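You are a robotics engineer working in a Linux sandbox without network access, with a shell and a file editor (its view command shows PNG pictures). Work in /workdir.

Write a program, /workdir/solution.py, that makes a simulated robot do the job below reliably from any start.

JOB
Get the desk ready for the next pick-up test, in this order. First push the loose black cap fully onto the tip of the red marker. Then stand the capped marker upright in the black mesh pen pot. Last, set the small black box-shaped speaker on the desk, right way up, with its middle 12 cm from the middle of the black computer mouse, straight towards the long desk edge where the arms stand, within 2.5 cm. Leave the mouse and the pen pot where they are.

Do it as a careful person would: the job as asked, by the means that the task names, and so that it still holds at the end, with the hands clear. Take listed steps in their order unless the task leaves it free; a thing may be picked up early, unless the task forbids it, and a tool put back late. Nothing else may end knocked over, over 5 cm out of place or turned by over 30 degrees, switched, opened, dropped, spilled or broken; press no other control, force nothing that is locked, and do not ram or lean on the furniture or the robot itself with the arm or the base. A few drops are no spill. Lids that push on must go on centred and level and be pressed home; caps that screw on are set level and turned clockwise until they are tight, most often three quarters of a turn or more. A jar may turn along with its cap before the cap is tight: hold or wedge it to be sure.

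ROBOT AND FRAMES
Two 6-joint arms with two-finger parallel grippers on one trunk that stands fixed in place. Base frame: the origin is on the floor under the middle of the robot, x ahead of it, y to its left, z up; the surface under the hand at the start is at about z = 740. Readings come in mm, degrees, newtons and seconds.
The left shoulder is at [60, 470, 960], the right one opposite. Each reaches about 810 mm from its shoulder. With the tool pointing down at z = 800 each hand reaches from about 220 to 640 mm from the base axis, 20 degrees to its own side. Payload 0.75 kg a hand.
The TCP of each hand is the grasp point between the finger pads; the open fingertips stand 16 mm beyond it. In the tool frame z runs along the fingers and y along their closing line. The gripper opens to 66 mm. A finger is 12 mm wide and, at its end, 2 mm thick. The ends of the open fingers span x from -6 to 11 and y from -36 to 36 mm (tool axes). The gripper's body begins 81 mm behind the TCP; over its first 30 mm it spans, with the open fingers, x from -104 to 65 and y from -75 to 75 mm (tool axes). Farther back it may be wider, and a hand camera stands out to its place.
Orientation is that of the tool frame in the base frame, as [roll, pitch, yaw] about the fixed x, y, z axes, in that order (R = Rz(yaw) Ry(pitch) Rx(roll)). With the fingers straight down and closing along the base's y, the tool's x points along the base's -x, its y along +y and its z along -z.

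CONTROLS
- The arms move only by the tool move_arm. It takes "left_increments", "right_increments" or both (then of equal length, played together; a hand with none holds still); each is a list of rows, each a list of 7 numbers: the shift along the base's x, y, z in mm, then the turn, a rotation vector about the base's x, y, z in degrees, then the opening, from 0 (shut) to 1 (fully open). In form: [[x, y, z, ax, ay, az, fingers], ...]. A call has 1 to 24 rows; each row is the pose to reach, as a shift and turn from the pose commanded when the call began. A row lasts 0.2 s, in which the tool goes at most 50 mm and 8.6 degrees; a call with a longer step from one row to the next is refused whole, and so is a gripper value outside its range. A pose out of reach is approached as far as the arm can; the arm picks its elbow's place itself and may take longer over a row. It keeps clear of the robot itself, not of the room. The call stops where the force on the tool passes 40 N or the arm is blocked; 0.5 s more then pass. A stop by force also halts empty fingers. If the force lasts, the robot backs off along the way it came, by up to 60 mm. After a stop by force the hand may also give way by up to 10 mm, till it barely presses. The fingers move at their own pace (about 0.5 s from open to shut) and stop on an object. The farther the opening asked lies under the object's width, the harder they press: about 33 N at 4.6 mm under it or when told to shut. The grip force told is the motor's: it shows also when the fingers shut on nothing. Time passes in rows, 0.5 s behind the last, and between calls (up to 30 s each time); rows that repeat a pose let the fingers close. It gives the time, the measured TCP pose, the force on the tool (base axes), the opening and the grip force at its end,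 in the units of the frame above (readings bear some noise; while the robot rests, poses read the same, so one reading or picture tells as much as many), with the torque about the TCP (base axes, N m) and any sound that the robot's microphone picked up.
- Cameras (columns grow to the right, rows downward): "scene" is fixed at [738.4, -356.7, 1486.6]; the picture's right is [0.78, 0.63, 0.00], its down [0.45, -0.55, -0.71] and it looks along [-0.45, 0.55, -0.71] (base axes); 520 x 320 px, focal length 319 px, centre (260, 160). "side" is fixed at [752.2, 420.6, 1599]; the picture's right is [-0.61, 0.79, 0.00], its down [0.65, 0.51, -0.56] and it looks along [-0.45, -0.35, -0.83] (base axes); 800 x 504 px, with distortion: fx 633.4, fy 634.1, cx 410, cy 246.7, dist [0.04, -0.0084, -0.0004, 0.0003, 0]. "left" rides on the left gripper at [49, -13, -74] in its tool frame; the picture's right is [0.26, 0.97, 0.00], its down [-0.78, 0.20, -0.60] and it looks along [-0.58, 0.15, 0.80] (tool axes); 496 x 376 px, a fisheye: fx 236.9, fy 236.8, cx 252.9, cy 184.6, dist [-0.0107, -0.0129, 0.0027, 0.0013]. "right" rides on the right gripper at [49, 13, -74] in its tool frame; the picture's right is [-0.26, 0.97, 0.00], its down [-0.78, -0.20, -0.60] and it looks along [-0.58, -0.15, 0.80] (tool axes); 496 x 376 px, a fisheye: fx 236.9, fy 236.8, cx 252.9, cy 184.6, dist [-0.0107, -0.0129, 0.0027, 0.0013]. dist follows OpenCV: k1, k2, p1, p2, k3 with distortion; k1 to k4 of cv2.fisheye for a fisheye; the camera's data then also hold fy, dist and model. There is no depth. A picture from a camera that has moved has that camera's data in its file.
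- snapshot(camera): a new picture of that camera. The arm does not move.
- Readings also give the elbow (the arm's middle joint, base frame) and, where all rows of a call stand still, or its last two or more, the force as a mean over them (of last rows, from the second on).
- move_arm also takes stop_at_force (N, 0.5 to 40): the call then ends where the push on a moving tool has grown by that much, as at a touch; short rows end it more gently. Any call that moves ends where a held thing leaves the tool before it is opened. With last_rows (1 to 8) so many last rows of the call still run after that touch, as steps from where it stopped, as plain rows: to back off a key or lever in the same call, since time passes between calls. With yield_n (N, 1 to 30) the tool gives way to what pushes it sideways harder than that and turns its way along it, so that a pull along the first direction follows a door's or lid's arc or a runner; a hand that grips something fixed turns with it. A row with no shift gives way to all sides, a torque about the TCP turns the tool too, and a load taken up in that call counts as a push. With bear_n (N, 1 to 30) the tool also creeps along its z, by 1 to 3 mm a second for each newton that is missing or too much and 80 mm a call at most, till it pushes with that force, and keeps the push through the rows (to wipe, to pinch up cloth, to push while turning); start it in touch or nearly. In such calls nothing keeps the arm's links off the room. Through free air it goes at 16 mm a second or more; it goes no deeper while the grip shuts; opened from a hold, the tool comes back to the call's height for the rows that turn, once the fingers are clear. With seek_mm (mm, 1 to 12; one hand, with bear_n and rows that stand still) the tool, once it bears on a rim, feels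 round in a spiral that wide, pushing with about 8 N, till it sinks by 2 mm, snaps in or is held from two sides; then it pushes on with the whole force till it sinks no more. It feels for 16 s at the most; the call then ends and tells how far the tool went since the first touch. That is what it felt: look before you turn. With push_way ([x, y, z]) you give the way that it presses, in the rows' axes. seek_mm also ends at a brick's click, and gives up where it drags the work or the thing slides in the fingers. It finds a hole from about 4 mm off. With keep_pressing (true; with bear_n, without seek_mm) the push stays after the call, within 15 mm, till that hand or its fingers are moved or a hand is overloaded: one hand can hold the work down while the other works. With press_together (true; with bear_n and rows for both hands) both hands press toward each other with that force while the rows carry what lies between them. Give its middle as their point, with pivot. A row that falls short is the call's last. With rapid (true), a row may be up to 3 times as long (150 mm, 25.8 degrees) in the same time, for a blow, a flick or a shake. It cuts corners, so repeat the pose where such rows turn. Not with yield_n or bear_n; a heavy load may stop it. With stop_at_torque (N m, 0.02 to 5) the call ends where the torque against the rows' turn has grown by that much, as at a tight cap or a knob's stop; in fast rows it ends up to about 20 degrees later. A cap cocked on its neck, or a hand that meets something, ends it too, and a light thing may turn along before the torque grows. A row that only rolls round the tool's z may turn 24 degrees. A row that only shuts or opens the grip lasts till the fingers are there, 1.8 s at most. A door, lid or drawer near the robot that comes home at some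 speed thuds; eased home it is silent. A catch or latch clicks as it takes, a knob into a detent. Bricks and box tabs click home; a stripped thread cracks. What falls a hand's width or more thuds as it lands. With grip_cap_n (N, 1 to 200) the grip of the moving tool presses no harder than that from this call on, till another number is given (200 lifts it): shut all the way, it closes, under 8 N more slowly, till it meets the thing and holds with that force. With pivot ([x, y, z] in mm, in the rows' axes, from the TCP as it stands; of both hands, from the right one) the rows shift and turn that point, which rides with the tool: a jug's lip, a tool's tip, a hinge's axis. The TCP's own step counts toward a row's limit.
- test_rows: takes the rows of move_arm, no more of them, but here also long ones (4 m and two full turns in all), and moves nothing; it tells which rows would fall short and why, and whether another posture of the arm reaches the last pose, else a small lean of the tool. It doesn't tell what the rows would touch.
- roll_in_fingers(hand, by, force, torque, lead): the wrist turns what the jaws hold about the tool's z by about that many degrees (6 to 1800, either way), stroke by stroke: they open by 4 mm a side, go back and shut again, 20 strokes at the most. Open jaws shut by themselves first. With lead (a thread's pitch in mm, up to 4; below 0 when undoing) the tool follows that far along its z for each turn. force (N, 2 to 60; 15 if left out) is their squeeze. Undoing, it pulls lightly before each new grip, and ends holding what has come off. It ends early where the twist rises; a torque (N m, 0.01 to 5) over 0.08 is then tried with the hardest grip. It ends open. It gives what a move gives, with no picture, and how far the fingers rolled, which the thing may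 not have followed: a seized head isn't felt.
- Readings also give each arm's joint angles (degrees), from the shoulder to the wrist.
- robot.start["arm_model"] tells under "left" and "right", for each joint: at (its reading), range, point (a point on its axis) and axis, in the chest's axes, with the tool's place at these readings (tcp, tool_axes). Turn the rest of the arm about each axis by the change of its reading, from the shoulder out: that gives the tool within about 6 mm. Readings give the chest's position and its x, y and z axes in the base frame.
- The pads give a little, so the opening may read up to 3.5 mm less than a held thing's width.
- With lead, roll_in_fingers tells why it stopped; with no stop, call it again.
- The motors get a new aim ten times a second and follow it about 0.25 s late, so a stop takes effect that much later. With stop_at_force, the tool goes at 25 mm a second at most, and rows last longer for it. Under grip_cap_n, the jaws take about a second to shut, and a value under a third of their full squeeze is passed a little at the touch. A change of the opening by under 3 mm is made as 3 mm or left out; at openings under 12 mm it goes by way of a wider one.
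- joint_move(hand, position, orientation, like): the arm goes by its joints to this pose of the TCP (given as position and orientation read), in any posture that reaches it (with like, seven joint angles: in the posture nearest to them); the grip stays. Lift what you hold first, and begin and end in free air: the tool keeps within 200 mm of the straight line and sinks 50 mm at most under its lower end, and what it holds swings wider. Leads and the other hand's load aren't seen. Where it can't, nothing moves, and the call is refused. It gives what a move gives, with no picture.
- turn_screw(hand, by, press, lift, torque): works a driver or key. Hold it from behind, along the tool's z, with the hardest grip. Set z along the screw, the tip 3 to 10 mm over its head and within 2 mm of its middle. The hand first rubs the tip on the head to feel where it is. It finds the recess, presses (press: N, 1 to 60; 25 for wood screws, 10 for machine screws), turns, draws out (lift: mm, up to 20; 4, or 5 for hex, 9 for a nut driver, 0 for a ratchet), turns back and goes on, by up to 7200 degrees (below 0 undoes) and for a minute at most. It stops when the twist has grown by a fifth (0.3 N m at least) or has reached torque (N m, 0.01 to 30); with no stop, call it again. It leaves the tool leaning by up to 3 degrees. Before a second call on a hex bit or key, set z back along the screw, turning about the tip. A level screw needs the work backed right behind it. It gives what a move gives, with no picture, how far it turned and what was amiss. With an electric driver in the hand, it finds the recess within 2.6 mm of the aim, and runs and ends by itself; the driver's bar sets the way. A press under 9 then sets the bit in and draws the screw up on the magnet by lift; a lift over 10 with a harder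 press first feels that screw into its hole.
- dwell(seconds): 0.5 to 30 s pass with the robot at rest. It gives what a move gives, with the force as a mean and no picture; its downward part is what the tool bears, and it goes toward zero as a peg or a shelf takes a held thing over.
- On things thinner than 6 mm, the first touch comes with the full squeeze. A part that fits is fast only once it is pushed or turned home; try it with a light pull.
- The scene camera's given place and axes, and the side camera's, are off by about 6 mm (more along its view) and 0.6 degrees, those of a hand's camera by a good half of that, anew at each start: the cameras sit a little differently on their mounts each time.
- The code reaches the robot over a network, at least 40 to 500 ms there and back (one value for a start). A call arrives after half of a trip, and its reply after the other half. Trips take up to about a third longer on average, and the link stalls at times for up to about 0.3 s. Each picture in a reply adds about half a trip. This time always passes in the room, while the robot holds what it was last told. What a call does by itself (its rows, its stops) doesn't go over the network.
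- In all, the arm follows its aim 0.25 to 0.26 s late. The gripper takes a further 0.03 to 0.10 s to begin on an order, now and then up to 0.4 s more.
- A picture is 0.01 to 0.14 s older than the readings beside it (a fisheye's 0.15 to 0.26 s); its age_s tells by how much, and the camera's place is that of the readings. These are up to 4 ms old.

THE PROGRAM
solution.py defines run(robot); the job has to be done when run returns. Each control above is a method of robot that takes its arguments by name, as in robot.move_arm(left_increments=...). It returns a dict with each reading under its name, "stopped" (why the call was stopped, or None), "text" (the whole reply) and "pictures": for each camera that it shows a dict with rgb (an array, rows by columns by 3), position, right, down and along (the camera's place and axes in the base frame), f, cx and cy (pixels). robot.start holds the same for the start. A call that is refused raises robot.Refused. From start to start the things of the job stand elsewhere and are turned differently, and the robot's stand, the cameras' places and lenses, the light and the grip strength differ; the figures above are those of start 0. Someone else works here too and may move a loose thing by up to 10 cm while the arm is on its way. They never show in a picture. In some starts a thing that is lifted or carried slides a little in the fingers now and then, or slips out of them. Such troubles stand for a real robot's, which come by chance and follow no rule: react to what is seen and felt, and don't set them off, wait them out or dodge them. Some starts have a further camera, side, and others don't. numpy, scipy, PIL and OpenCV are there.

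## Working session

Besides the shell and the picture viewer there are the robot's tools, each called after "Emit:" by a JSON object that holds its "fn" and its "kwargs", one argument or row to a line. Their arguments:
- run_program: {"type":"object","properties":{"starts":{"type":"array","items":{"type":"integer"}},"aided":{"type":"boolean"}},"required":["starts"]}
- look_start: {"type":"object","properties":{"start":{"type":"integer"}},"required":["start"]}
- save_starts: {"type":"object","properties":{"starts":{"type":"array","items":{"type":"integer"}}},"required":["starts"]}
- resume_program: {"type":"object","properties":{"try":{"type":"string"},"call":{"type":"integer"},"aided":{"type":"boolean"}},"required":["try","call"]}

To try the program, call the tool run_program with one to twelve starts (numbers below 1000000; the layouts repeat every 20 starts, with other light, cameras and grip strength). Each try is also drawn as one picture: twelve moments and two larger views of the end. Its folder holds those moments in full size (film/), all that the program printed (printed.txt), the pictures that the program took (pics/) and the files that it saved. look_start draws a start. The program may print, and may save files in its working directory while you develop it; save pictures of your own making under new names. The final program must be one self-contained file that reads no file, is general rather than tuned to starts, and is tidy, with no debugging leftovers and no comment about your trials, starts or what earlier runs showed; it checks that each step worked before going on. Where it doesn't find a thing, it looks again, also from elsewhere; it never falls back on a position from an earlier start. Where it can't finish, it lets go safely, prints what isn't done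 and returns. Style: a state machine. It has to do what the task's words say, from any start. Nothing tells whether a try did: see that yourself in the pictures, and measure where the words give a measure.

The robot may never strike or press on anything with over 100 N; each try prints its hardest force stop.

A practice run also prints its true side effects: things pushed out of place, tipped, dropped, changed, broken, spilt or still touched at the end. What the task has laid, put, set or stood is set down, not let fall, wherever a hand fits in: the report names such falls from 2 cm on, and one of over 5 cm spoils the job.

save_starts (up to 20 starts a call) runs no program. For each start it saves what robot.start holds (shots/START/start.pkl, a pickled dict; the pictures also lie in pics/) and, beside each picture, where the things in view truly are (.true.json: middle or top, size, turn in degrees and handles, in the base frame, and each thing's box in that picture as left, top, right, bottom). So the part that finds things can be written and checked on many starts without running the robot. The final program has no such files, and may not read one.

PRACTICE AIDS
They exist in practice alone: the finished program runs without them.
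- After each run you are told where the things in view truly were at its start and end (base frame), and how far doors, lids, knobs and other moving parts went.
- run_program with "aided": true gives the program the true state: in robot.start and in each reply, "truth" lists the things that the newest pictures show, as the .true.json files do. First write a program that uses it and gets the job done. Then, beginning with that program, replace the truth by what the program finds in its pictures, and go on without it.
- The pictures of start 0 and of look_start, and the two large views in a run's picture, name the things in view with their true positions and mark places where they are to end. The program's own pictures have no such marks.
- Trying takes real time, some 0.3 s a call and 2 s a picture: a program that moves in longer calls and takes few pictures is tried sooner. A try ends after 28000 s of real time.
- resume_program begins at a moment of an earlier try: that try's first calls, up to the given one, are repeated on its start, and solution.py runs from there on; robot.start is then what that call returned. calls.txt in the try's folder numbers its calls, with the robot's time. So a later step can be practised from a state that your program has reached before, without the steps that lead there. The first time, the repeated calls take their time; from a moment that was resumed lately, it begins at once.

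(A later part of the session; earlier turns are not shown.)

```bash
cd /workdir && grep -H "slipped" runs/*/printed.txt | sed 's#runs/##; s#/printed.txt##' | awk '{print}' | tail -70; ls runs | wc -l; ls runs/069_start425
```

```text
017_start1:cap_marker: the cap has slipped out of the right hand
019_start7:0 -10 (0, 180) the speaker has slipped out of the left hand
021_start7:p-10w34 p-28w34[cl0.5 f15 drag-6 rise0] p-43w34 p-10w44 p-28w44 p-43w44 p-10w33 p-28w33 p-43w33 p-10w44 p-28w44 p-43w44 p-10w33 p-28w34 p-43w33 p-10w44 p-28w44 p-43w45 p-10w33 p-28w33 {20 p-43 0 cl0.5 f200 the speaker has slipped out of} p-10w46 p-28w44 p-43w44 {24 p-10 0 cl0.5 f15 stopped in row 6 (left hand): } {25 p-28 0 cl0.5 f15 the speaker has slipped out of} {26 p-43 0 cl0.5 f15 the speaker has slipped out of} {27 p-10 90 cl0.5 f15 the hand cannot get at the spe} {28 p-28 90 cl0.5 f15 the hand cannot get at the spe} {29 p-43 90 cl0.5 f15 the hand cannot get at the spe} p-37w34 p-37w32 p-37w33 p-37w45 p-37w45 {35 p-37 90 cl4 f200 the speaker has slipped out of} p-37w34 p-37w34 p-37w34 p-37w46 p-37w45 p-37w45 p-37w34 p-37w34 p-37w34 p-37w45 p-37w45 p-37w45
022_start6:short_tip p-10 k1 w0.0 t0,0,0 d4 z0,0,0; base p-28 k4 w33.5 t2,4,0 d7 z2,1,0; {6 tip p-28 the speaker has slipped out of the left }; mid p-28 k3 w33.5 t4,3,0 d7 z1,1,0; base p-40 k3 w33.5 t1,1,1 d7 z0,0,9 pic409; {11 tip p-40 the speaker is not where it was}; mid p-40 k0 w33.5 t19,19,19 d7 z35,36,59 pic454; tipped
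024_start26:|-28 D +.3 |-40 +.6 |-10 +.4 |-35 +.3 |15 +.5 |-28 D +.3 |-40 +.3 |-10 +.3 |-35 D -.3^ +.4 |15 D -.1 +.4 |-28 D +.5 |-40 D -.4^ +.3 |-10 +.6 |-35 +.2 |15 +.3 {er has slipped o} |-40 +.2 |-10 D +.4 |-35 D -.3^ +.3 |15 D +.3 |-28 {er has slipped o} {wrist cannot fol} |-10 +.4 |-35 D -.4^ +.5 |15 +.2 |-28 +.2 |-40 +.3 |-10 D +.3 |-35 D -.4^ +.1 |15 D +.4 |-28 +.2 |-40 +.5 |-10 D +.4 |-35 -.2 -.2 -.2 -.2 -.2 |15 D +.4 |-28 +.3 {er has slipped o} |-10 +.5 |-35 D +.4 |15 +.4 |-28 +.3 |-40 D -.2^ +.3 |-10 D +.4 |-35 +.2 |15 D +.3 |-28 +.4
024_start6:|-28 D +.4 |-40 +.3 |-10 +.4 |-35 D -.5^ +.5 |15 +.3 |-28 +.4 |-40 D +.5 |-10 D +.4 |-35 +.4 |15 +.3 |-28 D +.2 |-40 +.4 |-10 D +.4 |-35 D +.2 |15 +.2 |-28 +.2 {er has slipped o} |-10 D +.4 |-35 D -.3^ +.5 |15 +.5 |-28 D +.2 |-40 +.5 |-10 +.4 |-35 D -.4^ +.5 |15 +.2 |-28 D +.4 |-40 +.2 |-10 D +.4 |-35 D -.4^ +.4 |15 D +.4 |-28 +.4 |-40 D -.7^ +.2 |-10 D +.4 |-35 +.2 |15 +.3 |-28 +.3 |-40 D +.5 |-10 D +.4 |-35 D -.3^ +.4 |15 +.6 |-28 D -.2 -.2 -.2 -.1 -.0 -.1 -.0 -.2 -.1
030_start10:fetch_parts: the marker has slipped out of the right hand
030_start18:fetch_speaker: the speaker has slipped out of the right hand
032_start20:pass_on: the speaker has slipped out of the left hand
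041_start40:place_speaker: the speaker has slipped out of the left hand
043_start81:cap_marker: the cap has slipped out of the right hand
044_start81:cap_marker: the cap has slipped out of the right hand
049_start97:pass_on: the speaker has slipped out of the left hand
052_start134:place_speaker: the speaker has slipped out of the right hand
052_start153:place_speaker: the speaker has slipped out of the left hand
055_start238:pass_on: the marker has slipped out of the right hand
056_start274:fetch_speaker: the speaker has slipped out of the right hand
058_start310:fetch_parts: the marker has slipped out of the right hand
059_start358:pass_on: the marker has slipped out of the right hand
060_start405:place_speaker: the speaker has slipped out of the right hand
060_start407:place_speaker: the speaker has slipped out of the left hand
069_start425:place_speaker: the speaker has slipped out of the right hand
308
calls.txt
film
film.png
pics
printed.txt
solution.py
```

```bash
cd /workdir && cat src/a_head.py src/b_shapes.py src/f_plan.py
```

```text
"""Cap the red marker, stand it in the pen pot and set the speaker down before the mouse.

Lengths are in mm, angles in degrees and forces in N, in the base frame unless said otherwise.
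"""
from collections import Counter
from copy import copy
from dataclasses import dataclass, field, replace

import cv2
import numpy as np
from scipy.ndimage import map_coordinates
from scipy.optimize import least_squares
from scipy.spatial.transform import Rotation

DESK = 740.0
WORK_AREA = np.array([[200.0, -400.0], [800.0, 460.0]])
X, Y, Z = np.eye(3)


# ---------------------------------------------------------------- geometry

def norm(v):
    return np.linalg.norm(v, axis=-1)


def unit(v):
    v = np.asarray(v, float)
    return v / (norm(v)[..., None] + 1e-12)


def dot(a, b):
    return (a * b).sum(-1)


def turn(vector):
    """Rotation matrices of rotation vectors."""
    vector = np.asarray(vector, float)
    matrices = Rotation.from_rotvec(vector.reshape(-1, 3), degrees=True).as_matrix()
    return matrices.reshape(vector.shape + (3,))


def about(axis, angle):
    return turn(np.asarray(angle, float)[..., None] * axis)


def turn_vector(matrix):
    return Rotation.from_matrix(matrix).as_rotvec(degrees=True)


def apply(matrix, vector):
    return (matrix @ np.asarray(vector, float)[..., None])[..., 0]


def inverse(matrix):
    return np.swapaxes(matrix, -1, -2)


def frame(x, y):
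    """Axes with the given x and with y as near to the given one as it can be."""
    x, y = np.broadcast_arrays(unit(x), y)
    y = unit(y - x * dot(x, y)[..., None])
    return np.stack([x, y, np.cross(x, y)], -1)


def grid(*ranges):
    return np.stack(np.meshgrid(*ranges, indexing='ij'), -1).reshape(-1, len(ranges)).astype(float)


def wrap(angle, period=360):
    return (angle + period / 2) % period - period / 2


# ---------------------------------------------------------------- shapes
# An outline is what an eye sees of a shape's rim: points, outward normals and the colour inside.

BLACK, RED = 0, 1
MARKER_LENGTH, CAP_LENGTH, CAP_DEPTH = 126.0, 50.0, 38.0
POT_RADIUS, POT_HEIGHT = 40.0, 98.0


def ring(radius, count=24):
    angles = np.linspace(0, 2 * np.pi, count, endpoint=False)
    return radius * np.stack([np.cos(angles), np.sin(angles)], -1)


def disc_x(x, radius):
    return np.insert(ring(radius), 0, x, axis=1)


def disc_z(z, radius):
    return np.insert(ring(radius, 36), 2, z, axis=1)


def hull_outline(corners, eye, count, colour=BLACK):
    """Outline of a convex body."""
    middle = corners.mean(0)
    axes = frame(middle - eye, [0.31, 0.83, 0.47])
    seen = (corners - eye) @ axes
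    flat = 100 * seen[:, 1:] / seen[:, :1]
    order = cv2.convexHull(flat.astype(np.float32), returnPoints=False)[:, 0]
    order = np.append(order, order[0])
    lengths = np.append(0, np.cumsum(norm(np.diff(flat[order], axis=0))))
    along = (np.arange(count) + 0.5) * lengths[-1] / count
    side = np.searchsorted(lengths, along) - 1
    tangents = corners[order[side + 1]] - corners[order[side]]
    points = corners[order[side]] + tangents * ((along - lengths[side]) / np.diff(lengths)[side])[:, None]
    normals = unit(np.cross(tangents, points - eye))
    return points, normals * np.sign(dot(normals, points - middle))[:, None], np.full(count, colour)


def joined(*outlines):
    return tuple(np.concatenate(part) for part in zip(*outlines))


def only(outline, keep):
    return tuple(part[keep(outline[0])] for part in outline)


def marker_outline(eye):
    """The red parts of the marker; its tip is at the origin and points along x."""
    across = unit(np.cross(X, eye))
    facing = np.cross(across, X)
    back = np.r_[3:37:3, 41:57:3, 91:121:3].astype(float)
    radius = np.interp(back, [0, 9, 10, 19, 37.9, 38, 88, 121], [0.7, 2.0, 2.4, 4.2, 4.7, 6, 6, 4.8])
    parts = [(-back[:, None] * X + side * radius[:, None] * across, np.tile(side * across, (len(back), 1)))
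             for side in (-1, 1)]
    angles = np.radians([55, 72, 90, 108, 125])[:, None]
    for x, size, outward in ((0, 0.5, 1), (-58, 6, -1), (-87.5, 6, 1), (-121.5, 4.8, -1)):
        points = x * X + size * (np.cos(angles) * across + np.sin(angles) * facing)
        parts.append((points, np.tile(outward * X, (len(points), 1))))
    points, normals = joined(*parts)
    return points, normals, np.full(len(points), RED)


CAP_CORNERS = np.vstack([disc_x(0, 6.5), disc_x(-47, 6.5), disc_x(-CAP_LENGTH, 4.8)])


def cap_outline(eye):
    """The cap; its mouth is at the origin and opens along x, and its closed end bears a red disc."""
    points, normals, colours = hull_outline(CAP_CORNERS, eye, 56)
    if unit(eye + CAP_LENGTH * X)[0] < -0.3 and norm(eye) < 400:
        colours[points[:, 0] < 0.3 - CAP_LENGTH] = RED
    return points, normals, colours


def capped_outline(eye):
    """The marker with the cap on, in the marker's axes."""
    points, normals, colours = cap_outline((eye + CAP_DEPTH * X) * [-1, -1, 1])
    cap = points * [-1, -1, 1] - CAP_DEPTH * X, normals * [-1, -1, 1], colours
    return joined(only(marker_outline(eye), lambda p: p[:, 0] < -CAP_DEPTH),
                  only(cap, lambda p: p[:, 0] > 2 - CAP_DEPTH))


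def mouse_corners():
    sections = [(-53, 6, 10), (-48, 17, 19), (-38, 26, 29), (-22, 31, 37), (-5, 31, 39), (15, 30, 36),
                (35, 28, 29), (47, 23, 22), (53, 14, 17)]
    arch = [(1, 0.05), (1, 0.35), (0.85, 0.68), (0.5, 0.92), (0.15, 1)]
    return np.array([(x, side * width * a, height * b)
                     for x, width, height in sections for a, b in arch for side in (-1, 1)])


MOUSE_CORNERS = mouse_corners()


def mouse_outline(eye):
    return hull_outline(MOUSE_CORNERS, eye, 60)


def pot_outline(eye):
    return joined(hull_outline(np.vstack([disc_z(0, 39.5), disc_z(4, 39.5)]), eye, 44),
                  hull_outline(disc_z(POT_HEIGHT - 1.5, POT_RADIUS), eye, 36))


def finger_outline(eye):
    """The edges of the fully open fingers, in the tool's axes."""
    edges = [((7.4, 34, 16.8), (15.5, 50, -22), 16, X), ((7.4, 32.7, 16.8), (-2.3, 32.7, 16.8), 5, Z),
             ((-2.3, 32.7, 16.8), (-18.9, 37, -35), 14, -X)]
    parts = []
    for mirror in ([1, 1, 1], [1, -1, 1]):
        for start, end, count, outward in edges:
            points = np.linspace(start, end, count + 2)[1:-1] * mirror
            normals = unit(np.cross(points[-1] - points[0], points - eye))
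            parts.append((points, normals * np.sign(normals @ outward)[:, None], np.full(count, BLACK)))
    return joined(*parts)


@dataclass(frozen=True, eq=False)
class Shape:
    """A thing in one way of resting on the desk."""
    name: str
    outline: object
    size: tuple                 # length along its heading, width, height
    rounding: float             # of its corners, seen from above
    period: float               # it looks the same after this turn; 0 if it is round
    least: float                # score that a sighting needs
    probe: tuple                # a point on it that has the colour below
    colour: int = BLACK
    origin: tuple = (0, 0, 0)   # of its outline, from the desk under its middle
    axes: np.ndarray = field(default_factory=lambda: np.eye(3))
    dome: float = 0             # rounding of its upper edges
    front: np.ndarray = None    # the way that the speaker's cone or the cap's red end faces

    def pose(self, base, heading):
        rest = about(Z, heading)
        return rest @ self.axes, base + apply(rest, self.origin)

    def widened(self, margin):
        return replace(self, size=np.add(self.size, (2 * margin, 2 * margin, 0)), rounding=self.rounding + margin)


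def speaker_shape(size, least, front=None):
    corners = grid([-0.5, 0.5], [-0.5, 0.5], [0, 1]) * np.subtract(size, 1)
    return Shape('speaker', lambda eye: hull_outline(corners, eye, 48), size, 2, 180, least, corners[-1] - 4,
                 front=front)


MARKER = Shape('marker', marker_outline, (126, 12, 12), 6, 360, 0.38, (20, 0, 6), RED, (63, 0, 6))
CAPPED = Shape('marker', capped_outline, (138, 13, 13), 6, 360, 0.38, (-45, 0, 6), RED, (57, 0, 6))
CAP = Shape('cap', cap_outline, (14, 14, 50), 7, 0, 0.42, (0, 0, 20), axes=frame(-Z, Y))
FALLEN_CAP = Shape('cap', cap_outline, (50, 14, 14), 6, 360, 0.5, (0, 0, 6), origin=(25, 0, 6.5), front=-X)
MOUSE = Shape('mouse', mouse_outline, (106, 62, 39), 22, 360, 0.46, (0, 24, 10), dome=22)
SPEAKER = speaker_shape((46, 35, 20), 0.42, Z)
OVERTURNED = speaker_shape((46, 35, 20), 0.42, -Z)
ON_SIDE = speaker_shape((46, 20, 35), 0.5)      # the cone of these two is taken to face along their -y
ON_END = speaker_shape((35, 20, 46), 0.5)
POT = Shape('pot', pot_outline, (80, 80, POT_HEIGHT), 40, 0, 0.27, (0, 0, 3))
FULL_POT = replace(POT, size=(90, 90, 142), rounding=45)


@dataclass(eq=False)
class Thing:
    """A shape at a place on the desk, with its score and the camera's skew where it was seen."""
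    shape: Shape
    base: np.ndarray
    heading: float
    score: float = 1.0
    skew: np.ndarray = field(default_factory=lambda: np.zeros(3))

    @property
    def xy(self):
        return self.base[:2]

    def pose(self):
        return self.shape.pose(self.base, self.heading)

    def near(self, other, distance, angle):
        return (self.shape is other.shape and norm(self.xy - other.xy) < distance
                and abs(wrap(self.heading - other.heading, self.shape.period or 1)) < angle)

    def distance(self, points):
        """From points to the rounded box that holds the thing."""
        size, rounding, dome = np.array(self.shape.size), self.shape.rounding, self.shape.dome
        local = (points - np.append(self.xy, DESK)) @ about(Z, self.heading)
        beside = norm(np.maximum(abs(local[..., :2]) - size[:2] / 2 + rounding, 0)) - rounding + dome
        above = local[..., 2] - size[2] + dome
        within = np.minimum(np.maximum(beside, above), 0)
        return np.hypot(np.maximum(beside, 0), np.maximum(above, 0)) + within - dome


# ---------------------------------------------------------------- planning

DOWN = frame(X, -Y)     # the tool's axes with the fingers straight down


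@dataclass(frozen=True)
class Grips:
    """The ways to take a thing off the desk."""
    height: float       # of the point between the pads
    clear: float        # height of the fingertips
    opening: float      # of the fingers on their way down
    places: tuple       # of that point, along the thing's heading
    headings: tuple     # of the tool's x, from the thing's heading
    pitches: tuple      # the most welcome one first
    rolls: tuple = (0,)
    twists: tuple = (0,)
    offset: float = 0   # of the point between the pads from their middle line, along the tool's x


ROLLS = (0, -6, 6, -12, 12)
SQUARE = (0, 90, 180, 270)
ALL_ROUND = tuple(range(0, 360, 10))
GRIPS = {MARKER: Grips(6, 0.5, 30, (8,), (0,), (28, 21), ROLLS),
         CAP: Grips(37, 27, 40, (0,), ALL_ROUND, (-35, -28, -42), offset=-2),
         FALLEN_CAP: Grips(6.5, 0.5, 30, (-12,), (0,), (34, 26), ROLLS),
         CAPPED: Grips(6, 0.5, 30, (55,), (180,), (34, 26), ROLLS),
         SPEAKER: Grips(10, 1.5, 66, (0,), SQUARE, (-10, 5, -24, 20, -35, -43), (0, -7, 7), (0, -15, 15)),
         OVERTURNED: Grips(10, 1.5, 66, (0,), SQUARE, (-48,), (0, -7, 7), (0, -15, 15)),
         ON_SIDE: Grips(17.5, 9.5, 66, (0,), (90,), (42,)),
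         ON_END: Grips(23, 15, 66, (0,), (90,), (42,))}


def grip_sets(shape):
    """The grips on a shape, in sets that each hold it in the same way."""
    sets = [GRIPS[shape]]
    if sets[0].headings == SQUARE:
        sets = [replace(sets[0], headings=(0, 180), opening=54), replace(sets[0], headings=(90, 270))]
    return [replace(grips, pitches=(pitch,)) for grips in sets for pitch in grips.pitches]


def any_grips(shape):
    """All ways to take a thing that is only to be put elsewhere."""
    if shape is CAP:
        return GRIPS[CAP]
    if shape.name == 'speaker':
        headings = (90, 270) if shape in (ON_SIDE, ON_END) else SQUARE
        return replace(GRIPS[SPEAKER], height=GRIPS[shape].height, clear=GRIPS[shape].clear, headings=headings,
                       pitches=GRIPS[SPEAKER].pitches + (-30,), rolls=(0, -7, 7, -14, 14))
    places = {MARKER: (0, 17, -17, -30, -42, -54), CAPPED: (0, 26, -26, 52, -52), FALLEN_CAP: (0, 14, -14)}[shape]
    return replace(GRIPS[shape], opening=25, places=places, headings=(0, 180), pitches=(0, 15, -15, 30, -30, -42),
                   rolls=ROLLS + (-20, 20), twists=(0, -25, 25))


@dataclass
class Pose:
    """A pose of the tool, what it costs, and how the thing sits in the fingers there."""
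    cost: float = np.inf
    position: np.ndarray = None
    axes: np.ndarray = None
    held: Held = None
    from_above: bool = False    # the hand comes straight down to it, not along its fingers

    def back(self, distance):
        return self.position + distance * (Z if self.from_above else -self.axes[:, 2])


def cheapest(arm, positions, axes, costs, ways, things, opening):
    """The index and the cost of the best of many poses, each with the shifts from which it is approached."""
    joints = arm.solve(positions + ways, axes)
    costs = costs + arm.strain(joints).max(0)
    best = 0, np.inf
    for few in np.array_split(np.argsort(costs), len(costs) // 40 + 1):
        if costs[few[0]] >= best[1]:
            break
        gaps = gap_to_room(arm.spheres(joints[:, few], opening, False), things).min(0)
        totals = costs[few] + crowding(gaps) + (np.maximum(14 - gaps, 0) / 2) ** 2
        best = min(best, (few[np.argmin(totals)], totals.min()), key=lambda pair: pair[1])
    return best


def unlike(axes, like):
    """What it costs to turn away from axes that were chosen before, if any."""
    return 0 if like is None else (norm(turn_vector(axes @ like.T)) / 12) ** 2


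def grasp_poses(thing, grips):
    """Positions, axes and costs of all grips on a thing, and how each holds it."""
    place, heading, pitch, roll, twist = grid(grips.places, grips.headings, grips.pitches, grips.rolls, grips.twists).T
    level = about(Z, heading) @ DOWN @ about(Y, pitch)
    ahead, along = -level[:, 2, 0], -level[:, 2, 2]
    depth = FINGERTIP + (5 * abs(ahead) + grips.clear - grips.height) / along
    pads, points = PAD + grips.offset * X + depth[:, None] * Z, place[:, None] * X + grips.height * Z
    axes = about(Z, thing.heading + heading + twist) @ about(X, roll) @ DOWN @ about(Y, pitch)
    raised = np.radians(abs(roll))[:, None] * (thing.shape.size[1] / 2 + 3) * Z
    positions = thing.base + points @ about(Z, thing.heading).T + raised - apply(axes, pads)
    costs = (roll / 8) ** 2 + (place / 60) ** 2 + abs(pitch - GRIPS[thing.shape].pitches[0]) / 25
    costs += (twist / (13 if thing.shape.name == 'speaker' else 6)) ** 2    # a long thing swings out as it lines up
    if thing.shape is SPEAKER:
        costs += np.where(heading % 180, 1, 1.5 * (pitch < -30))    # its long sides catch on slanting fingers
    rest = about(Z, heading * (thing.shape.period == 0)) @ thing.shape.axes     # a round thing faces the hand
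    return positions, axes, costs, inverse(level) @ rest, pads + apply(inverse(level), thing.shape.origin - points)


def plan_grasp(arm, thing, grips, others, like=None):
    """The best grip on a thing, like an earlier one if any; with no room behind it, the speaker is taken from above."""
    positions, axes, costs, held_axes, held_origins = grasp_poses(thing, grips)
    costs, poses = costs + unlike(axes, like and like.axes), []
    for from_above in [like.from_above] if like else [False, True]:
        ways = np.array([0, 40, 100])[:, None, None] * (Z if from_above else -axes[..., 2])
        best, cost = cheapest(arm, positions, axes, costs + 8 * from_above, ways, others, grips.opening)
        held = Held(thing.shape, held_axes[best], held_origins[best])
        poses.append(Pose(cost, positions[best], axes[best], held, from_above))
        if cost < 10 or thing.shape.name != 'speaker':
            break
    return min(poses, key=lambda pose: pose.cost)


def plan_set_down(arm, held, spots, headings, others, costs=0):
    """The best way to set a held thing down, of the given spots and headings."""
    positions, axes = held.tool_pose(*held.shape.pose(np.insert(spots, 2, DESK, axis=-1), headings))
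    ways = np.stack([0 * positions, 0 * positions + 30 * Z, -60 * axes[..., 2]])
    best, cost = cheapest(arm, positions, axes, costs, ways, others, GRIPS[held.shape].opening)
    return Pose(cost, positions[best], axes[best], held)


def plan_levelling(arm, axes, origin, others):
    """The pose that puts a held thing into a pose on the desk, as nearly level as the hand can hold it."""
    held, parts = arm.held, np.linspace(1, 0, 5)
    level_position, level_axes = held.tool_pose(axes, origin)
    tools = turn(parts[:, None] * turn_vector(level_axes @ arm.axes.T)) @ arm.axes
    positions = level_position + (level_axes - tools) @ PINCH
    best, cost = cheapest(arm, positions, tools, 40 * (1 - parts), np.zeros((1, 1, 3)), others, arm.opening)
    return Pose(cost, positions[best], tools[best], held)


def plan_delivery(arm, held, spot, others):
    return plan_set_down(arm, held, np.tile(spot, (len(ALL_ROUND), 1)), np.array(ALL_ROUND), others)


def bare_spots(shape, aside, others, eyes):
    """Places and headings for a thing, at these distances to the left, and what their lack of room costs."""
    options = grid(np.arange(290, 520, 30), aside, np.arange(0, 360, 20))
    bases, headings = np.insert(options[:, :2], 2, DESK, axis=1), options[:, 2]
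    ends = bases + np.array([-0.5, 0, 0.5])[:, None, None] * shape.size[0] * about(Z, headings)[..., 0]
    room = np.min([eyes.room_at(ends) - 15] + [thing.distance(ends) - 0.7 * thing.shape.size[2] for thing in others],
                  axis=(0, 1))
    return bases, headings, 2 * crowding(0.4 * room)


def plan_waiting(arm, ahead, others, eyes):
    """Where a hand may keep its load just over the desk, out of the other hand's way and about so far ahead."""
    bases, headings, costs = bare_spots(arm.held.shape, arm.side * np.arange(230, 360, 30), others, eyes)
    return plan_set_down(arm, arm.held, bases[:, :2], headings, others, costs + abs(bases[:, 0] - ahead) / 100)


def plan_relay(arm, held, takers, others, eyes):
    """The best way to set a held thing on bare desk, well off the platform, where a taker has a good grip on it."""
    shape = held.shape
    bases, headings, costs = bare_spots(shape, np.arange(-210, 211, 30), others, eyes)
    grips = replace(GRIPS[shape], rolls=(0,), twists=(0,), pitches=GRIPS[shape].pitches[:2])
    positions, axes, grip_costs, _, _ = grasp_poses(Thing(shape, np.zeros(3), 0), grips)
    rests = about(Z, headings)[:, None]
    taking = np.min([taker.strain(taker.solve(bases[:, None] + apply(rests, positions), rests @ axes)) + grip_costs
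                     for taker in takers], axis=(0, 2))
    costs += norm(bases - arm.position) / 300 + np.maximum(PLATFORM_EDGE + 150 - bases[:, 0], 0) / 10
    setting = arm.strain(arm.solve(*held.tool_pose(*shape.pose(bases, headings))))
    few = np.argsort(costs + setting + 2 * taking)[:80]
    taking = [min(plan_grasp(taker, Thing(shape, bases[k], headings[k]), grips, others).cost for taker in takers)
              for k in few]
    return plan_set_down(arm, held, bases[few, :2], headings[few], others, costs[few] + 2 * np.array(taking))


def plan_standing(arm, held, pot, others, like=None):
    """The best way to stand the capped marker in the pot, leaning a little towards the wall near its foot.

    It is given less lean towards the hand than away from it, so that the cap's edge stays clear of the rim.
    """
    heading, lean = grid(ALL_ROUND, [-7, 3]).T
    axes = about(Z, heading) @ about(Y, lean * np.sign(held.axes[2, 2])) @ frame(Z, Y)
    feet = pot.base + 13 * unit(axes[..., 0] * [1, 1, 0]) + 4 * Z
    positions, tools = held.tool_pose(axes, feet + MARKER_LENGTH * axes[..., 0])
    ways = np.array([0, 60, 115])[:, None, None] * Z
    best, cost = cheapest(arm, positions, tools, 0.5 * (lean > 0) + unlike(tools, like), ways, others, 40)
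    return Pose(cost, positions[best], tools[best], held)


def with_cap_on(cap):
    """How the capped marker sits in the fingers that hold its cap."""
    return Held(CAPPED, cap.axes * [-1, -1, 1], cap.origin - CAP_DEPTH * cap.axes[:, 0])


def tipped_up(held):
    """How a speaker that is not upright sits in the same fingers, after a quarter turn towards upright."""
    x, y, z = held.axes.T
    if held.shape is OVERTURNED:
        shape, side = (ON_END, x) if abs(x[2]) > abs(y[2]) else (ON_SIDE, y)
        axes = frame(np.cross(side, z) * np.sign(side[2]), z)
    else:
        along = x if held.shape is ON_SIDE else z
        shape, axes = SPEAKER, frame(along, np.cross(along, y))
    return Held(shape, axes, held.origin + (held.shape.size[2] * z - shape.size[2] * axes[:, 2]) / 2)


def plan_meeting(holder, capper, things, eyes, random):
    """The meeting poses in which the hands are at ease, and both cameras see the parts against bare desk."""
    arms = holder, capper, capper, capper
    middle = np.array([370, 0, DESK + 190, 0, 20, 180, 0])
    widths = np.array([70, 90, 50, 90, 25, 110, 12])
    options, costs = np.empty((0, 8)), np.empty(0)
    for count, narrowing in ((9000, 0), (1500, 0.2), (800, 0.08)):
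        if narrowing:
            trials = options[np.argsort(costs)[random.integers(0, 10, count)]]
            trials[:, :7] += narrowing * widths * random.normal(size=(count, 7))
        else:
            trials = np.c_[middle + widths * random.normal(size=(count, 7)), random.choice([-1, 1], count)]
        poses = meeting_poses(holder, capper, trials)
        joints = [arm.solve(*pose) for arm, pose in zip(arms, poses)]
        cost = ((trials[:, 6] / 14) ** 2 + abs(trials[:, 2] - DESK) / 100 + (np.minimum(trials[:, 4], 0) / 8) ** 2
                + sum(Arm.strain(q) + np.maximum(Arm.STRETCHED + 8 - q[:, 2], 0) / 2 for q in joints[:3])
                + 0.1 * Arm.strain(joints[3]))
        few = np.argsort(cost)[:160]
        spheres = [arm.spheres(q[few]) for arm, q in zip(arms, joints)]
        gaps = [np.minimum(gap_to_room(each, things), each[0][..., 2].min(-1) - DESK) for each in spheres]
        cost = (cost[few] + crowding(gap_between(*[(c[:, r > 7.5], r[r > 7.5]) for c, r in spheres[:2]]))
                + crowding(gaps[0] / 2) + crowding(np.min([gaps[1], gaps[2], gaps[3] + 10], axis=0) / 2))
        for position, axes in poses[:2]:
            eye = position[few] + apply(axes[few], HAND_CAMERA)
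            ray = unit(trials[few, :3] - eye)
            behind = eye + ray * ((DESK + np.c_[[0, 40, 80]] - eye[:, 2]) / np.minimum(ray[:, 2], -0.01))[..., None]
            room = np.min([eyes.room_at(behind[0]), *[thing.distance(behind).min(0) for thing in things]], axis=0)
            cost += 7 * np.clip(1 - room / 80, 0, 1) ** 2
        options, costs = np.vstack([options, trials[few]]), np.append(costs, cost)
    return [Pose(costs.min(), *pose) for pose in meeting_poses(holder, capper, options[np.argmin(costs)])]


def meeting_poses(holder, capper, values):
    """Tool poses of the marker's hand, and of the cap's hand with the cap home, just before the tip and well off it.

    The values are the tip's place; the marker's bearing, slope and roll; and the roll between the hands,
    as its excess over a quarter turn and its sense.
    """
    bearing, slope, roll, excess, sense = np.moveaxis(values[..., 3:], -1, 0)
    marker = about(Z, bearing) @ about(Y, -slope) @ about(X, roll)
    cap = marker @ about(X, sense * (90 + excess)) * [-1, -1, 1]
    return [holder.held.tool_pose(marker, values[..., :3])] + [
        capper.held.tool_pose(cap, values[..., :3] + gap * marker[..., 0]) for gap in (-CAP_DEPTH, FIRST_GAP, 80)]
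```

```bash
cd /workdir && cat v/x_above.py; cat v/ed.py; ls v | tr '\n' ' '; sed -n 195,240p runs/069_start425/calls.txt | tr '\n' ';'; ls runs/069_start425/pics | tail -30 | tr '\n' ' '
```

```text
NOSIDE=False
def _choose(self):
    if self.relay: return self.pass_on
    if self.holder('speaker'): return self.place_speaker
    if not self.speaker_in_place(): return self.fetch_speaker if self.things['speaker'].shape is SPEAKER else self.turn_speaker
Job.choose=_choose
_route=Job.route
def route(self,name,arms,sequel):
    if name in self.picks: return _route(self,name,arms,sequel)
    g=replace(any_grips(SPEAKER),pitches=(-30,-35,-43),rolls=(-14,14))
    c,arm=min([(plan_grasp(a,self.things[name],g,self.others(name)).cost,a) for a in self.arms],key=lambda p:p[0])
    return Route(c,name,arm,g,list(self.arms))
Job.route=route
def sub(f,a,b):
    f='/workdir/'+(f if '/' in f else __import__('glob').glob(f'/workdir/src/{f}_*.py')[0][9:])
    s=open(f).read(); assert a in s,(f,a); open(f,'w').write(s.replace(a,b,1))
def between(f,a,z,b):
    f='/workdir/'+(f if '/' in f else __import__('glob').glob(f'/workdir/src/{f}_*.py')[0][9:])
    s=open(f).read(); i=s.index(a); j=s.index(z,i+len(a)) if z else len(s); open(f,'w').write(s[:i]+b+s[j:])
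a.png adj.py b.png b0.png b18.png c.png cl.py coll.py creep.py creep2.py crop.py ed.py ends.py ends2.py fine.py holds.py init20.py init20n.py jl.py l121.py lb.py lean.py lib.py lint.py mc.py mc2.py mc_old.py mont.py moved.py moves.py o0.png o1.png o1.py o2.py o5.png o7.png ov.py peck.py pl.py q.py raw.py reach.py replay.py res.py resee.py rim.py rock.py s161.py slide.py slip.py sp.py sp_crop.py sp_pics.py sp_shine.py spread.py stat1.py stat2.py stat3.py stuck.py t1.py t2.py t3.py t4.py t421.py t5.py t6.py t7.py th2.py touch.py tr.py trace.py travd.py travt.py truehand.py w1.py w2.py way.py x_above.py x_alarm.py x_loose.py x_resume.py 195 358.7 s snapshot;196 365.2 s move_arm;197 365.5 s snapshot;198 365.8 s snapshot;199 366.2 s snapshot;200 366.6 s snapshot;201 376.7 s move_arm;202 378.2 s move_arm;203 378.4 s snapshot;204 378.8 s snapshot;205 379.2 s snapshot;206 379.6 s snapshot;207 394.9 s move_arm;208 395.1 s snapshot;209 395.4 s snapshot;210 395.8 s snapshot;211 396.2 s snapshot;212 406.7 s move_arm;213 406.9 s snapshot;214 407.3 s snapshot;215 407.7 s snapshot;216 408.1 s snapshot;217 416.0 s move_arm;218 416.2 s snapshot;219 416.6 s snapshot;220 417.0 s snapshot;221 417.3 s snapshot;222 425.5 s move_arm;223 428.2 s move_arm;224 429.3 s move_arm;225 430.5 s move_arm;226 431.6 s move_arm;227 433.3 s move_arm;228 435.1 s move_arm;229 436.5 s move_arm;230 437.8 s move_arm;231 439.6 s move_arm;232 441.7 s move_arm;233 444.4 s move_arm;234 444.6 s snapshot;235 445.0 s snapshot;236 445.6 s snapshot;237 445.9 s snapshot;238 453.4 s move_arm;239 453.7 s snapshot;240 454.3 s snapshot;268_right.json 268_right.png 279_right.json 279_right.png 283_right.json 283_right.png 287_scene.json 287_scene.png 288_side.json 288_side.png 289_left.json 289_left.png 290_right.json 290_right.png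 292_scene.json 292_scene.png 293_side.json 293_side.png 294_left.json 294_left.png 295_right.json 295_right.png 297_scene.json 297_scene.png 298_side.json 298_side.png 299_left.json 299_left.png 300_right.json 300_right.png 
```

```bash
cd /workdir && cat v/trace.py; cat v/x_res*.py 2>/dev/null | head -40; grep -n -i "moved\|alarm" runs/070_start427/trace.txt | head -20; cat runs/070_start427/printed.txt; cat runs/069_start427/printed.txt
```

```text
# ================= dev harness
import pickle, time, traceback
np.set_printoptions(precision=1, suppress=True, linewidth=200)
TN={'marker':'red marker','cap':'red marker cap','mouse':'computer mouse','speaker':'small speaker','pot':'pen pot'}
def pack(r):
    r=dict(r)
    if r.get('pictures'): r['pictures']={k:{**p,'rgb':None} for k,p in r['pictures'].items()}
    r.pop('text',0)
    return r
class Proxy:
    def __init__(s,r): s.r=r; s.start={**r.start,'pictures':{k:p for k,p in r.start['pictures'].items() if not(NOSIDE and k=='side')}}; s.Refused=r.Refused; s.log=[('start',{},pack(s.start))]; s.T={}; s.last=r.start; s.note(r.start)
    def note(s,r):
        for t in r.get('truth') or []: s.T[t['name']]=t
    def call(s,n,k):
        r=getattr(s.r,n)(**k); s.log.append((n,k,pack(r))); s.note(r)
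        if n!='snapshot':
            s.last=r
            if r.get('heard'): say('   heard',r['heard'])
            if r.get('stopped'): say('   STOPPED',r['stopped'])
        return r
    def move_arm(s,**k): return s.call('move_arm',k)
    def snapshot(s,**k): return s.call('snapshot',k)
P=None
LINES=[]
def say(*a):
    line=f'[{len(P.log)-1} {P.last["t"]:.0f}s] '+' '.join(map(str,a)); LINES.append(line)
    if VERBOSE and not QUIET: _print(line)
_print=print; VERBOSE=False
def print(*a,**k):
    if P: LINES.append('!! '+' '.join(map(str,a)))
    _print(*a,**k)
def vs(th):
    t=P.T.get(TN[th.shape.name]); s=f'{th.shape.name[:3]} {th.base[:2].round()} h{th.heading:.0f} s{th.score:.2f}'
    return s+(f' e{(th.xy-t["centre"][:2]).round()}' if t else '')
def hook(cls,name,after=None,before=None):
    f=getattr(cls,name)
    def g(self,*a,**k):
        if before: before(self,*a,**k)
        r=f(self,*a,**k)
        if after: after(self,r,*a,**k)
        return r
    g.__name__=name; setattr(cls,name,g)
def rel():
    m,c=P.T.get('red marker'),P.T.get('red marker cap')
    return f'true d {norm(np.array(m["centre"])-c["centre"])-88:.0f}' if m and c else ''
for n in 'survey turn_speaker pass_on cap_marker stand_marker place_speaker recover give_up'.split(): hook(Job,n,before=lambda s,n=n:say('==',n))
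hook(Job,'take',before=lambda s,r:say('== take',r.name,r.arm.name,f'{r.cost:.1f}',r.grips.pitches,[t.name for t in r.takers or []]))
def vs2(th):
    t=P.T.get(TN[th.shape.name]); return f'{th.shape.name[:3]} {th.score:.2f} e{norm(th.xy-t["centre"][:2]):.0f}' if t else vs(th)
hook(Eyes,'survey',lambda s,r,*a:say('   seen',' | '.join((vs if len(P.log)<2 else vs2)(t) for t in r.values())))
hook(Eyes,'close_look',lambda s,r,*a,**k:say('   close',vs(r)+f' z{r.base[2]-DESK:.0f} skew {r.skew}' if r else None))
hook(Eyes,'in_fingers',lambda s,r,a,h,g:say('   in_fingers',[(round(float(x),2),v) for x,v in r]))
def sname(s): return [k for k,v in globals().items() if v is s and k.isupper()][0]
def _facing(s,r,t):
    T=P.T.get(TN[t.shape.name],{})
    if r.shape is not SPEAKER or T.get('tilt'): say('   facing',sname(r.shape),round(r.heading),'true',T.get('yaw'),T.get('tilt'))
hook(Eyes,'facing',_facing)
hook(Eyes,'red_in',lambda s,r,*a:say('   red_in',r))
hook(Body,'touch_down',lambda s,r,a,p,x:say(f'   touch {r-p[2]:.1f}',P.last[a.name+'_wrist_force']))
hook(Body,'shut',lambda s,r,a,*f:say('   shut',a.name,a.opening,P.last[a.name+'_grip_force']))
hook(Join,'look',lambda s,r,*a,**k:say('   look',' '.join(f'{x:.2f}' for x in r),'off',s.offset(),f't{norm(s.tilt()):.1f}',rel(),'dp',s.values[10:13],'sk',s.values[13:]))
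hook(Join,'squeeze',lambda s,r,j,f:say('   squeeze',f,np.array(s.offset()),[round(float(norm(np.array(P.last[a.name+'_wrist_force']))),0) for a in s.hands]))
hook(Join,'stroke',lambda s,r,g,*a:say('   stroke',g[-1],s.offset(),P.last[s.hands[1].name+'_wrist_force']))
import glob
class End(BaseException): pass
class Replay:
    replay=1
    class Refused(Exception): pass
    def __init__(s,name,upto=10**9):
        d=glob.glob(f'/workdir/runs/{name}*')[0]; s.files={c:sorted(glob.glob(f'{d}/pics/*_{c}.png'),key=lambda f:int(f.split('/')[-1].split('_')[0])) for c in('left','right','scene','side')}
        s.log=pickle.load(open(d+'/log.pkl','rb')); s.start=s.unpack(s.log[0][2]); s.i=0; s.upto=upto; s.rgb={}
    def unpack(s,r):
        r=dict(r)
        if r.get('pictures'): r['pictures']={k:{**p,'rgb':cv2.imread(s.files[k].pop(0))[...,::-1].copy()} for k,p in r['pictures'].items()}
        return r
    def next(s,n):
        s.i+=1
        if s.i>=len(s.log) or s.i>s.upto: raise End
        if s.log[s.i][0]!=n: print('DIVERGED at',s.i); raise End
        r=s.unpack(s.log[s.i][2])
        for k,p in (r.get('pictures') or {}).items(): s.rgb[k]=p['rgb']
        return r
    def move_arm(s,**k): return s.next('move_arm')
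    def snapshot(s,**k): return s.next('snapshot')
class Resumed:
    def __init__(s,robot,name,n): s.robot=robot; s.old=Replay(name); s.n=n; s.start=s.old.start; s.Refused=robot.Refused
    def call(s,n,k):
        global QUIET
        QUIET=s.old.i<s.n-1
        return s.old.next(n) if s.old.i<s.n else getattr(s.robot,n)(**k)
    def move_arm(s,**k): return s.call('move_arm',k)
    def snapshot(s,**k): return s.call('snapshot',k)
NOSIDE=True
RESUME=None; QUIET=False
def run(robot):
    global P,JOB
    if RESUME:
        key=lambda r:np.r_[r['left_position'],r['right_position']]
        robot=Resumed(robot,*(RESUME if isinstance(RESUME,tuple) else min(RESUME,key=lambda e:norm(key(Replay(e[0]).log[e[1]][2])-key(robot.start)))))
    P=Proxy(robot)
    try:
        JOB=Job(P); JOB.run(); print(len(P.log),'calls, picks',JOB.picks,'pecks',sum('stroke -19' in l for l in LINES))
    except Exception: print(traceback.format_exc()[-420:] if "done" not in traceback.format_exc()[-9:] else "done")
    finally:
        if type(robot).__name__!='Replay': pickle.dump(P.log,open('log.pkl','wb')); open('trace.txt','w').write('\n'.join(LINES)+'\n')

NOSIDE=False
_run=run
class Late:
    def __init__(s,r):
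        old=pickle.load(open('/workdir/shots/1/start.pkl','rb')); s.Refused=r.Refused; s.move_arm=r.move_arm; s.snapshot=r.snapshot
        s.start={**{k:old[k] for k in ('arm_model','chest position')},**r.start}
        s.start['pictures']={c:r.snapshot(camera=c)['pictures'][c] for c in ('scene','side','left','right')}
_begin=Job.begin
def begin(self):
    self.capped=self.stood=True; _begin(self); return self.survey
Job.begin=begin
def run(robot): _run(Late(robot))
Not done: capping the marker; standing the marker in the pot; setting the speaker down before the mouse
38 calls, picks [] pecks 0
fetch_parts: moved meanwhile: marker
fetch_parts: moved meanwhile: cap
fetch_parts: moved meanwhile: cap
fetch_parts: moved meanwhile: cap
The desk is ready.
```

```bash
cd /workdir && cat v/x_alarm.py; cut -c1-220 runs/070_start427/trace.txt; cat v/x_resume.py | head -5; head -80 runs/069_start427/calls.txt | tr '\n' ';'
```

```text
NOSIDE=False
def vs2(th):
    t=P.T.get(TN[th.shape.name]); return f'{sname(th.shape)[:6]} {th.score:.2f} e{(th.xy-t["centre"][:2]).round()}' if t else vs(th)
hook(Eyes,'adjust',before=lambda s,v,g:say('     capgroup',{c:(sname(t.shape),t.xy.round(),round(t.heading),round(t.score,2)) for c,t in g.get('cap',(0,{}))[1].items()}))
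_begin=Job.begin
def begin(self):
    _begin(self); arm=self.arms[1]
    pose=plan_grasp(arm,self.things['marker'],GRIPS[MARKER],self.others('marker')); arm.grip=.45
    self.travel(arm,pose.back(100),pose.axes); self.look_closely(arm,'marker',9); self.body.reach(arm,pose.back(38),arm.as_read(pose.axes),within=4); self.look_closely(arm,'marker',6,False)
    self.troubles['x']=1; self.rise(arm)
    for i in range(2):
        self.survey(); self.withdraw(self.arms[0])
        try: self.glance()
        except Trouble as t: print(t)
Job.begin=begin
[0 0s]      capgroup {'scene': ('CAP', array([513., -26.]), 0, 0.52), 'side': ('CAP', array([506., -26.]), 0, 0.52), 'left': ('CAP', array([505., -55.]), 0, 0.49)}
[0 0s]    seen mou [ 455. -129.] h2 s1.65 e[ 3. -6.] | pot [357. 288.] h0 s1.29 e[ 2. -6.] | spe [524. 137.] h23 s1.38 e[ 3. -6.] | mar [416.  -6.] h0 s1.61 e[ 3. -6.] | cap [503. -27.] h0 s0.77 e[ 3. -7.]
[6 17s]      capgroup {'scene': ('CAP', array([502., -26.]), 0, 0.52), 'side': ('CAP', array([503., -27.]), 0, 0.52), 'left': ('CAP', array([506., -56.]), 0, 0.48), 'right': ('CAP', array([484., -47.]), 0, 0.84)}
[6 17s]    seen MOUSE 1.30 e[ 4. -9.] | POT 1.41 e[  3. -10.] | SPEAKE 1.86 e[ 4. -9.] | MARKER 2.00 e[ 4. -9.] | CAP 1.34 e[  4. -10.]
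[6 17s]    close mar [421. -11.] h-4 s0.95 e[  8. -11.] z-6 skew [ 0.8 -7.9  1.6]
[11 25s]      capgroup {'scene': ('CAP', array([503., -29.]), 0, 0.52), 'side': ('CAP', array([504., -30.]), 0, 0.52), 'left': ('CAP', array([500., -55.]), 0, 0.56)}
[11 25s]    seen MOUSE 1.20 e[ 6. -7.] | POT 1.21 e[ 4. -7.] | SPEAKE 1.82 e[ 5. -7.] | MARKER 1.50 e[ 6. -8.] | CAP 0.84 e[ 5. -8.]
[11 25s]    close mar [416. -10.] h-4 s0.99 e[  3. -10.] z-9 skew [ 0.7 -6.1  1.6]
[11 25s] == survey
[16 34s]      capgroup {'scene': ('CAP', array([504., -27.]), 0, 0.52), 'side': ('CAP', array([505., -28.]), 0, 0.51), 'left': ('CAP', array([517., -70.]), 0, 0.56)}
[16 34s]    seen MOUSE 1.17 e[ 5. -7.] | POT 1.23 e[ 3. -8.] | SPEAKE 1.88 e[ 4. -7.] | MARKER 1.51 e[ 5. -8.] | CAP 0.83 e[ 4. -8.]
[22 48s]      capgroup {'scene': ('CAP', array([504., -28.]), 0, 0.56), 'side': ('CAP', array([504., -28.]), 0, 0.59), 'left': ('CAP', array([517., -70.]), 0, 0.59), 'right': ('CAP', array([550.,  20.]), 0, 0.76)}
[22 48s]    seen MOUSE 1.35 e[ 6. -4.] | POT 1.03 e[ 5. -4.] | SPEAKE 2.01 e[ 6. -4.] | MARKER 1.18 e[ 6. -5.] | CAP 1.50 e[ 6. -5.]
[27 60s]      capgroup {'scene': ('CAP', array([506., -25.]), 0, 0.56), 'side': ('CAP', array([506., -25.]), 0, 0.58), 'right': ('CAP', array([552.,  23.]), 0, 0.77)}
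[27 60s]    seen MOUSE 1.36 e[ 7. -3.] | POT 1.01 e[ 6. -3.] | SPEAKE 1.79 e[ 7. -3.] | MARKER 0.91 e[ 7. -3.] | CAP 1.16 e[ 7. -4.]
[27 60s] == survey
[32 68s]      capgroup {'scene': ('CAP', array([507., -23.]), 0, 0.56), 'side': ('CAP', array([507., -24.]), 0, 0.59), 'left': ('CAP', array([517., -69.]), 0, 0.63), 'right': ('CAP', array([554.,  23.]), 0, 0.79)}
[32 68s]    seen MOUSE 1.36 e[ 6. -4.] | POT 1.03 e[ 4. -4.] | SPEAKE 2.01 e[ 6. -4.] | MARKER 1.18 e[ 6. -5.] | CAP 1.55 e[ 5. -5.]
[37 80s]      capgroup {'scene': ('CAP', array([506., -25.]), 0, 0.57), 'side': ('CAP', array([506., -25.]), 0, 0.59), 'right': ('CAP', array([551.,  21.]), 0, 0.78)}
[37 80s]    seen MOUSE 1.36 e[ 8. -3.] | POT 1.01 e[ 6. -3.] | SPEAKE 1.81 e[ 7. -3.] | MARKER 0.91 e[ 8. -4.] | CAP 1.18 e[ 7. -4.]
!! Not done: capping the marker; standing the marker in the pot; setting the speaker down before the mouse
!! 38 calls, picks [] pecks 0

NOSIDE=False
_run=run
class Late:
    def __init__(s,r):
1 10.6 s move_arm;2 10.7 s snapshot;3 10.8 s snapshot;4 11.1 s snapshot;5 11.3 s snapshot;6 23.8 s move_arm;7 27.0 s move_arm;8 27.1 s snapshot;9 27.3 s snapshot;10 27.5 s snapshot;11 27.7 s snapshot;12 36.6 s move_arm;13 36.8 s snapshot;14 37.0 s snapshot;15 37.2 s snapshot;16 37.4 s snapshot;17 45.5 s move_arm;18 45.6 s snapshot;19 45.8 s snapshot;20 46.0 s snapshot;21 46.2 s snapshot;22 57.6 s move_arm;23 57.7 s snapshot;24 57.9 s snapshot;25 58.1 s snapshot;26 58.3 s snapshot;27 70.0 s move_arm;28 70.2 s snapshot;29 70.3 s snapshot;30 70.6 s snapshot;31 70.8 s snapshot;32 79.2 s move_arm;33 79.4 s snapshot;34 79.5 s snapshot;35 79.8 s snapshot;36 80.0 s snapshot;37 94.1 s move_arm;38 94.2 s snapshot;39 94.4 s snapshot;40 94.6 s snapshot;41 94.8 s snapshot;42 104.6 s move_arm;43 104.7 s snapshot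;44 104.9 s snapshot;45 105.1 s snapshot;46 105.3 s snapshot;47 119.4 s move_arm;48 119.5 s snapshot;49 119.7 s snapshot;50 120.0 s snapshot;51 120.1 s snapshot;52 133.1 s move_arm;53 135.1 s move_arm;54 135.2 s snapshot;55 135.4 s snapshot;56 135.7 s snapshot;57 135.9 s snapshot;58 144.0 s move_arm;59 144.1 s snapshot;60 144.3 s snapshot;61 144.5 s snapshot;62 144.7 s snapshot;63 152.4 s move_arm;64 153.4 s move_arm;65 154.6 s move_arm;66 155.6 s move_arm;67 156.7 s move_arm;68 157.7 s move_arm;69 159.7 s move_arm;70 161.2 s move_arm;71 161.4 s snapshot;72 161.6 s snapshot;73 161.8 s snapshot;74 162.0 s snapshot;75 172.5 s move_arm;76 177.9 s move_arm;77 183.4 s move_arm;78 188.9 s move_arm;79 192.1 s move_arm;80 192.2 s snapshot;
```

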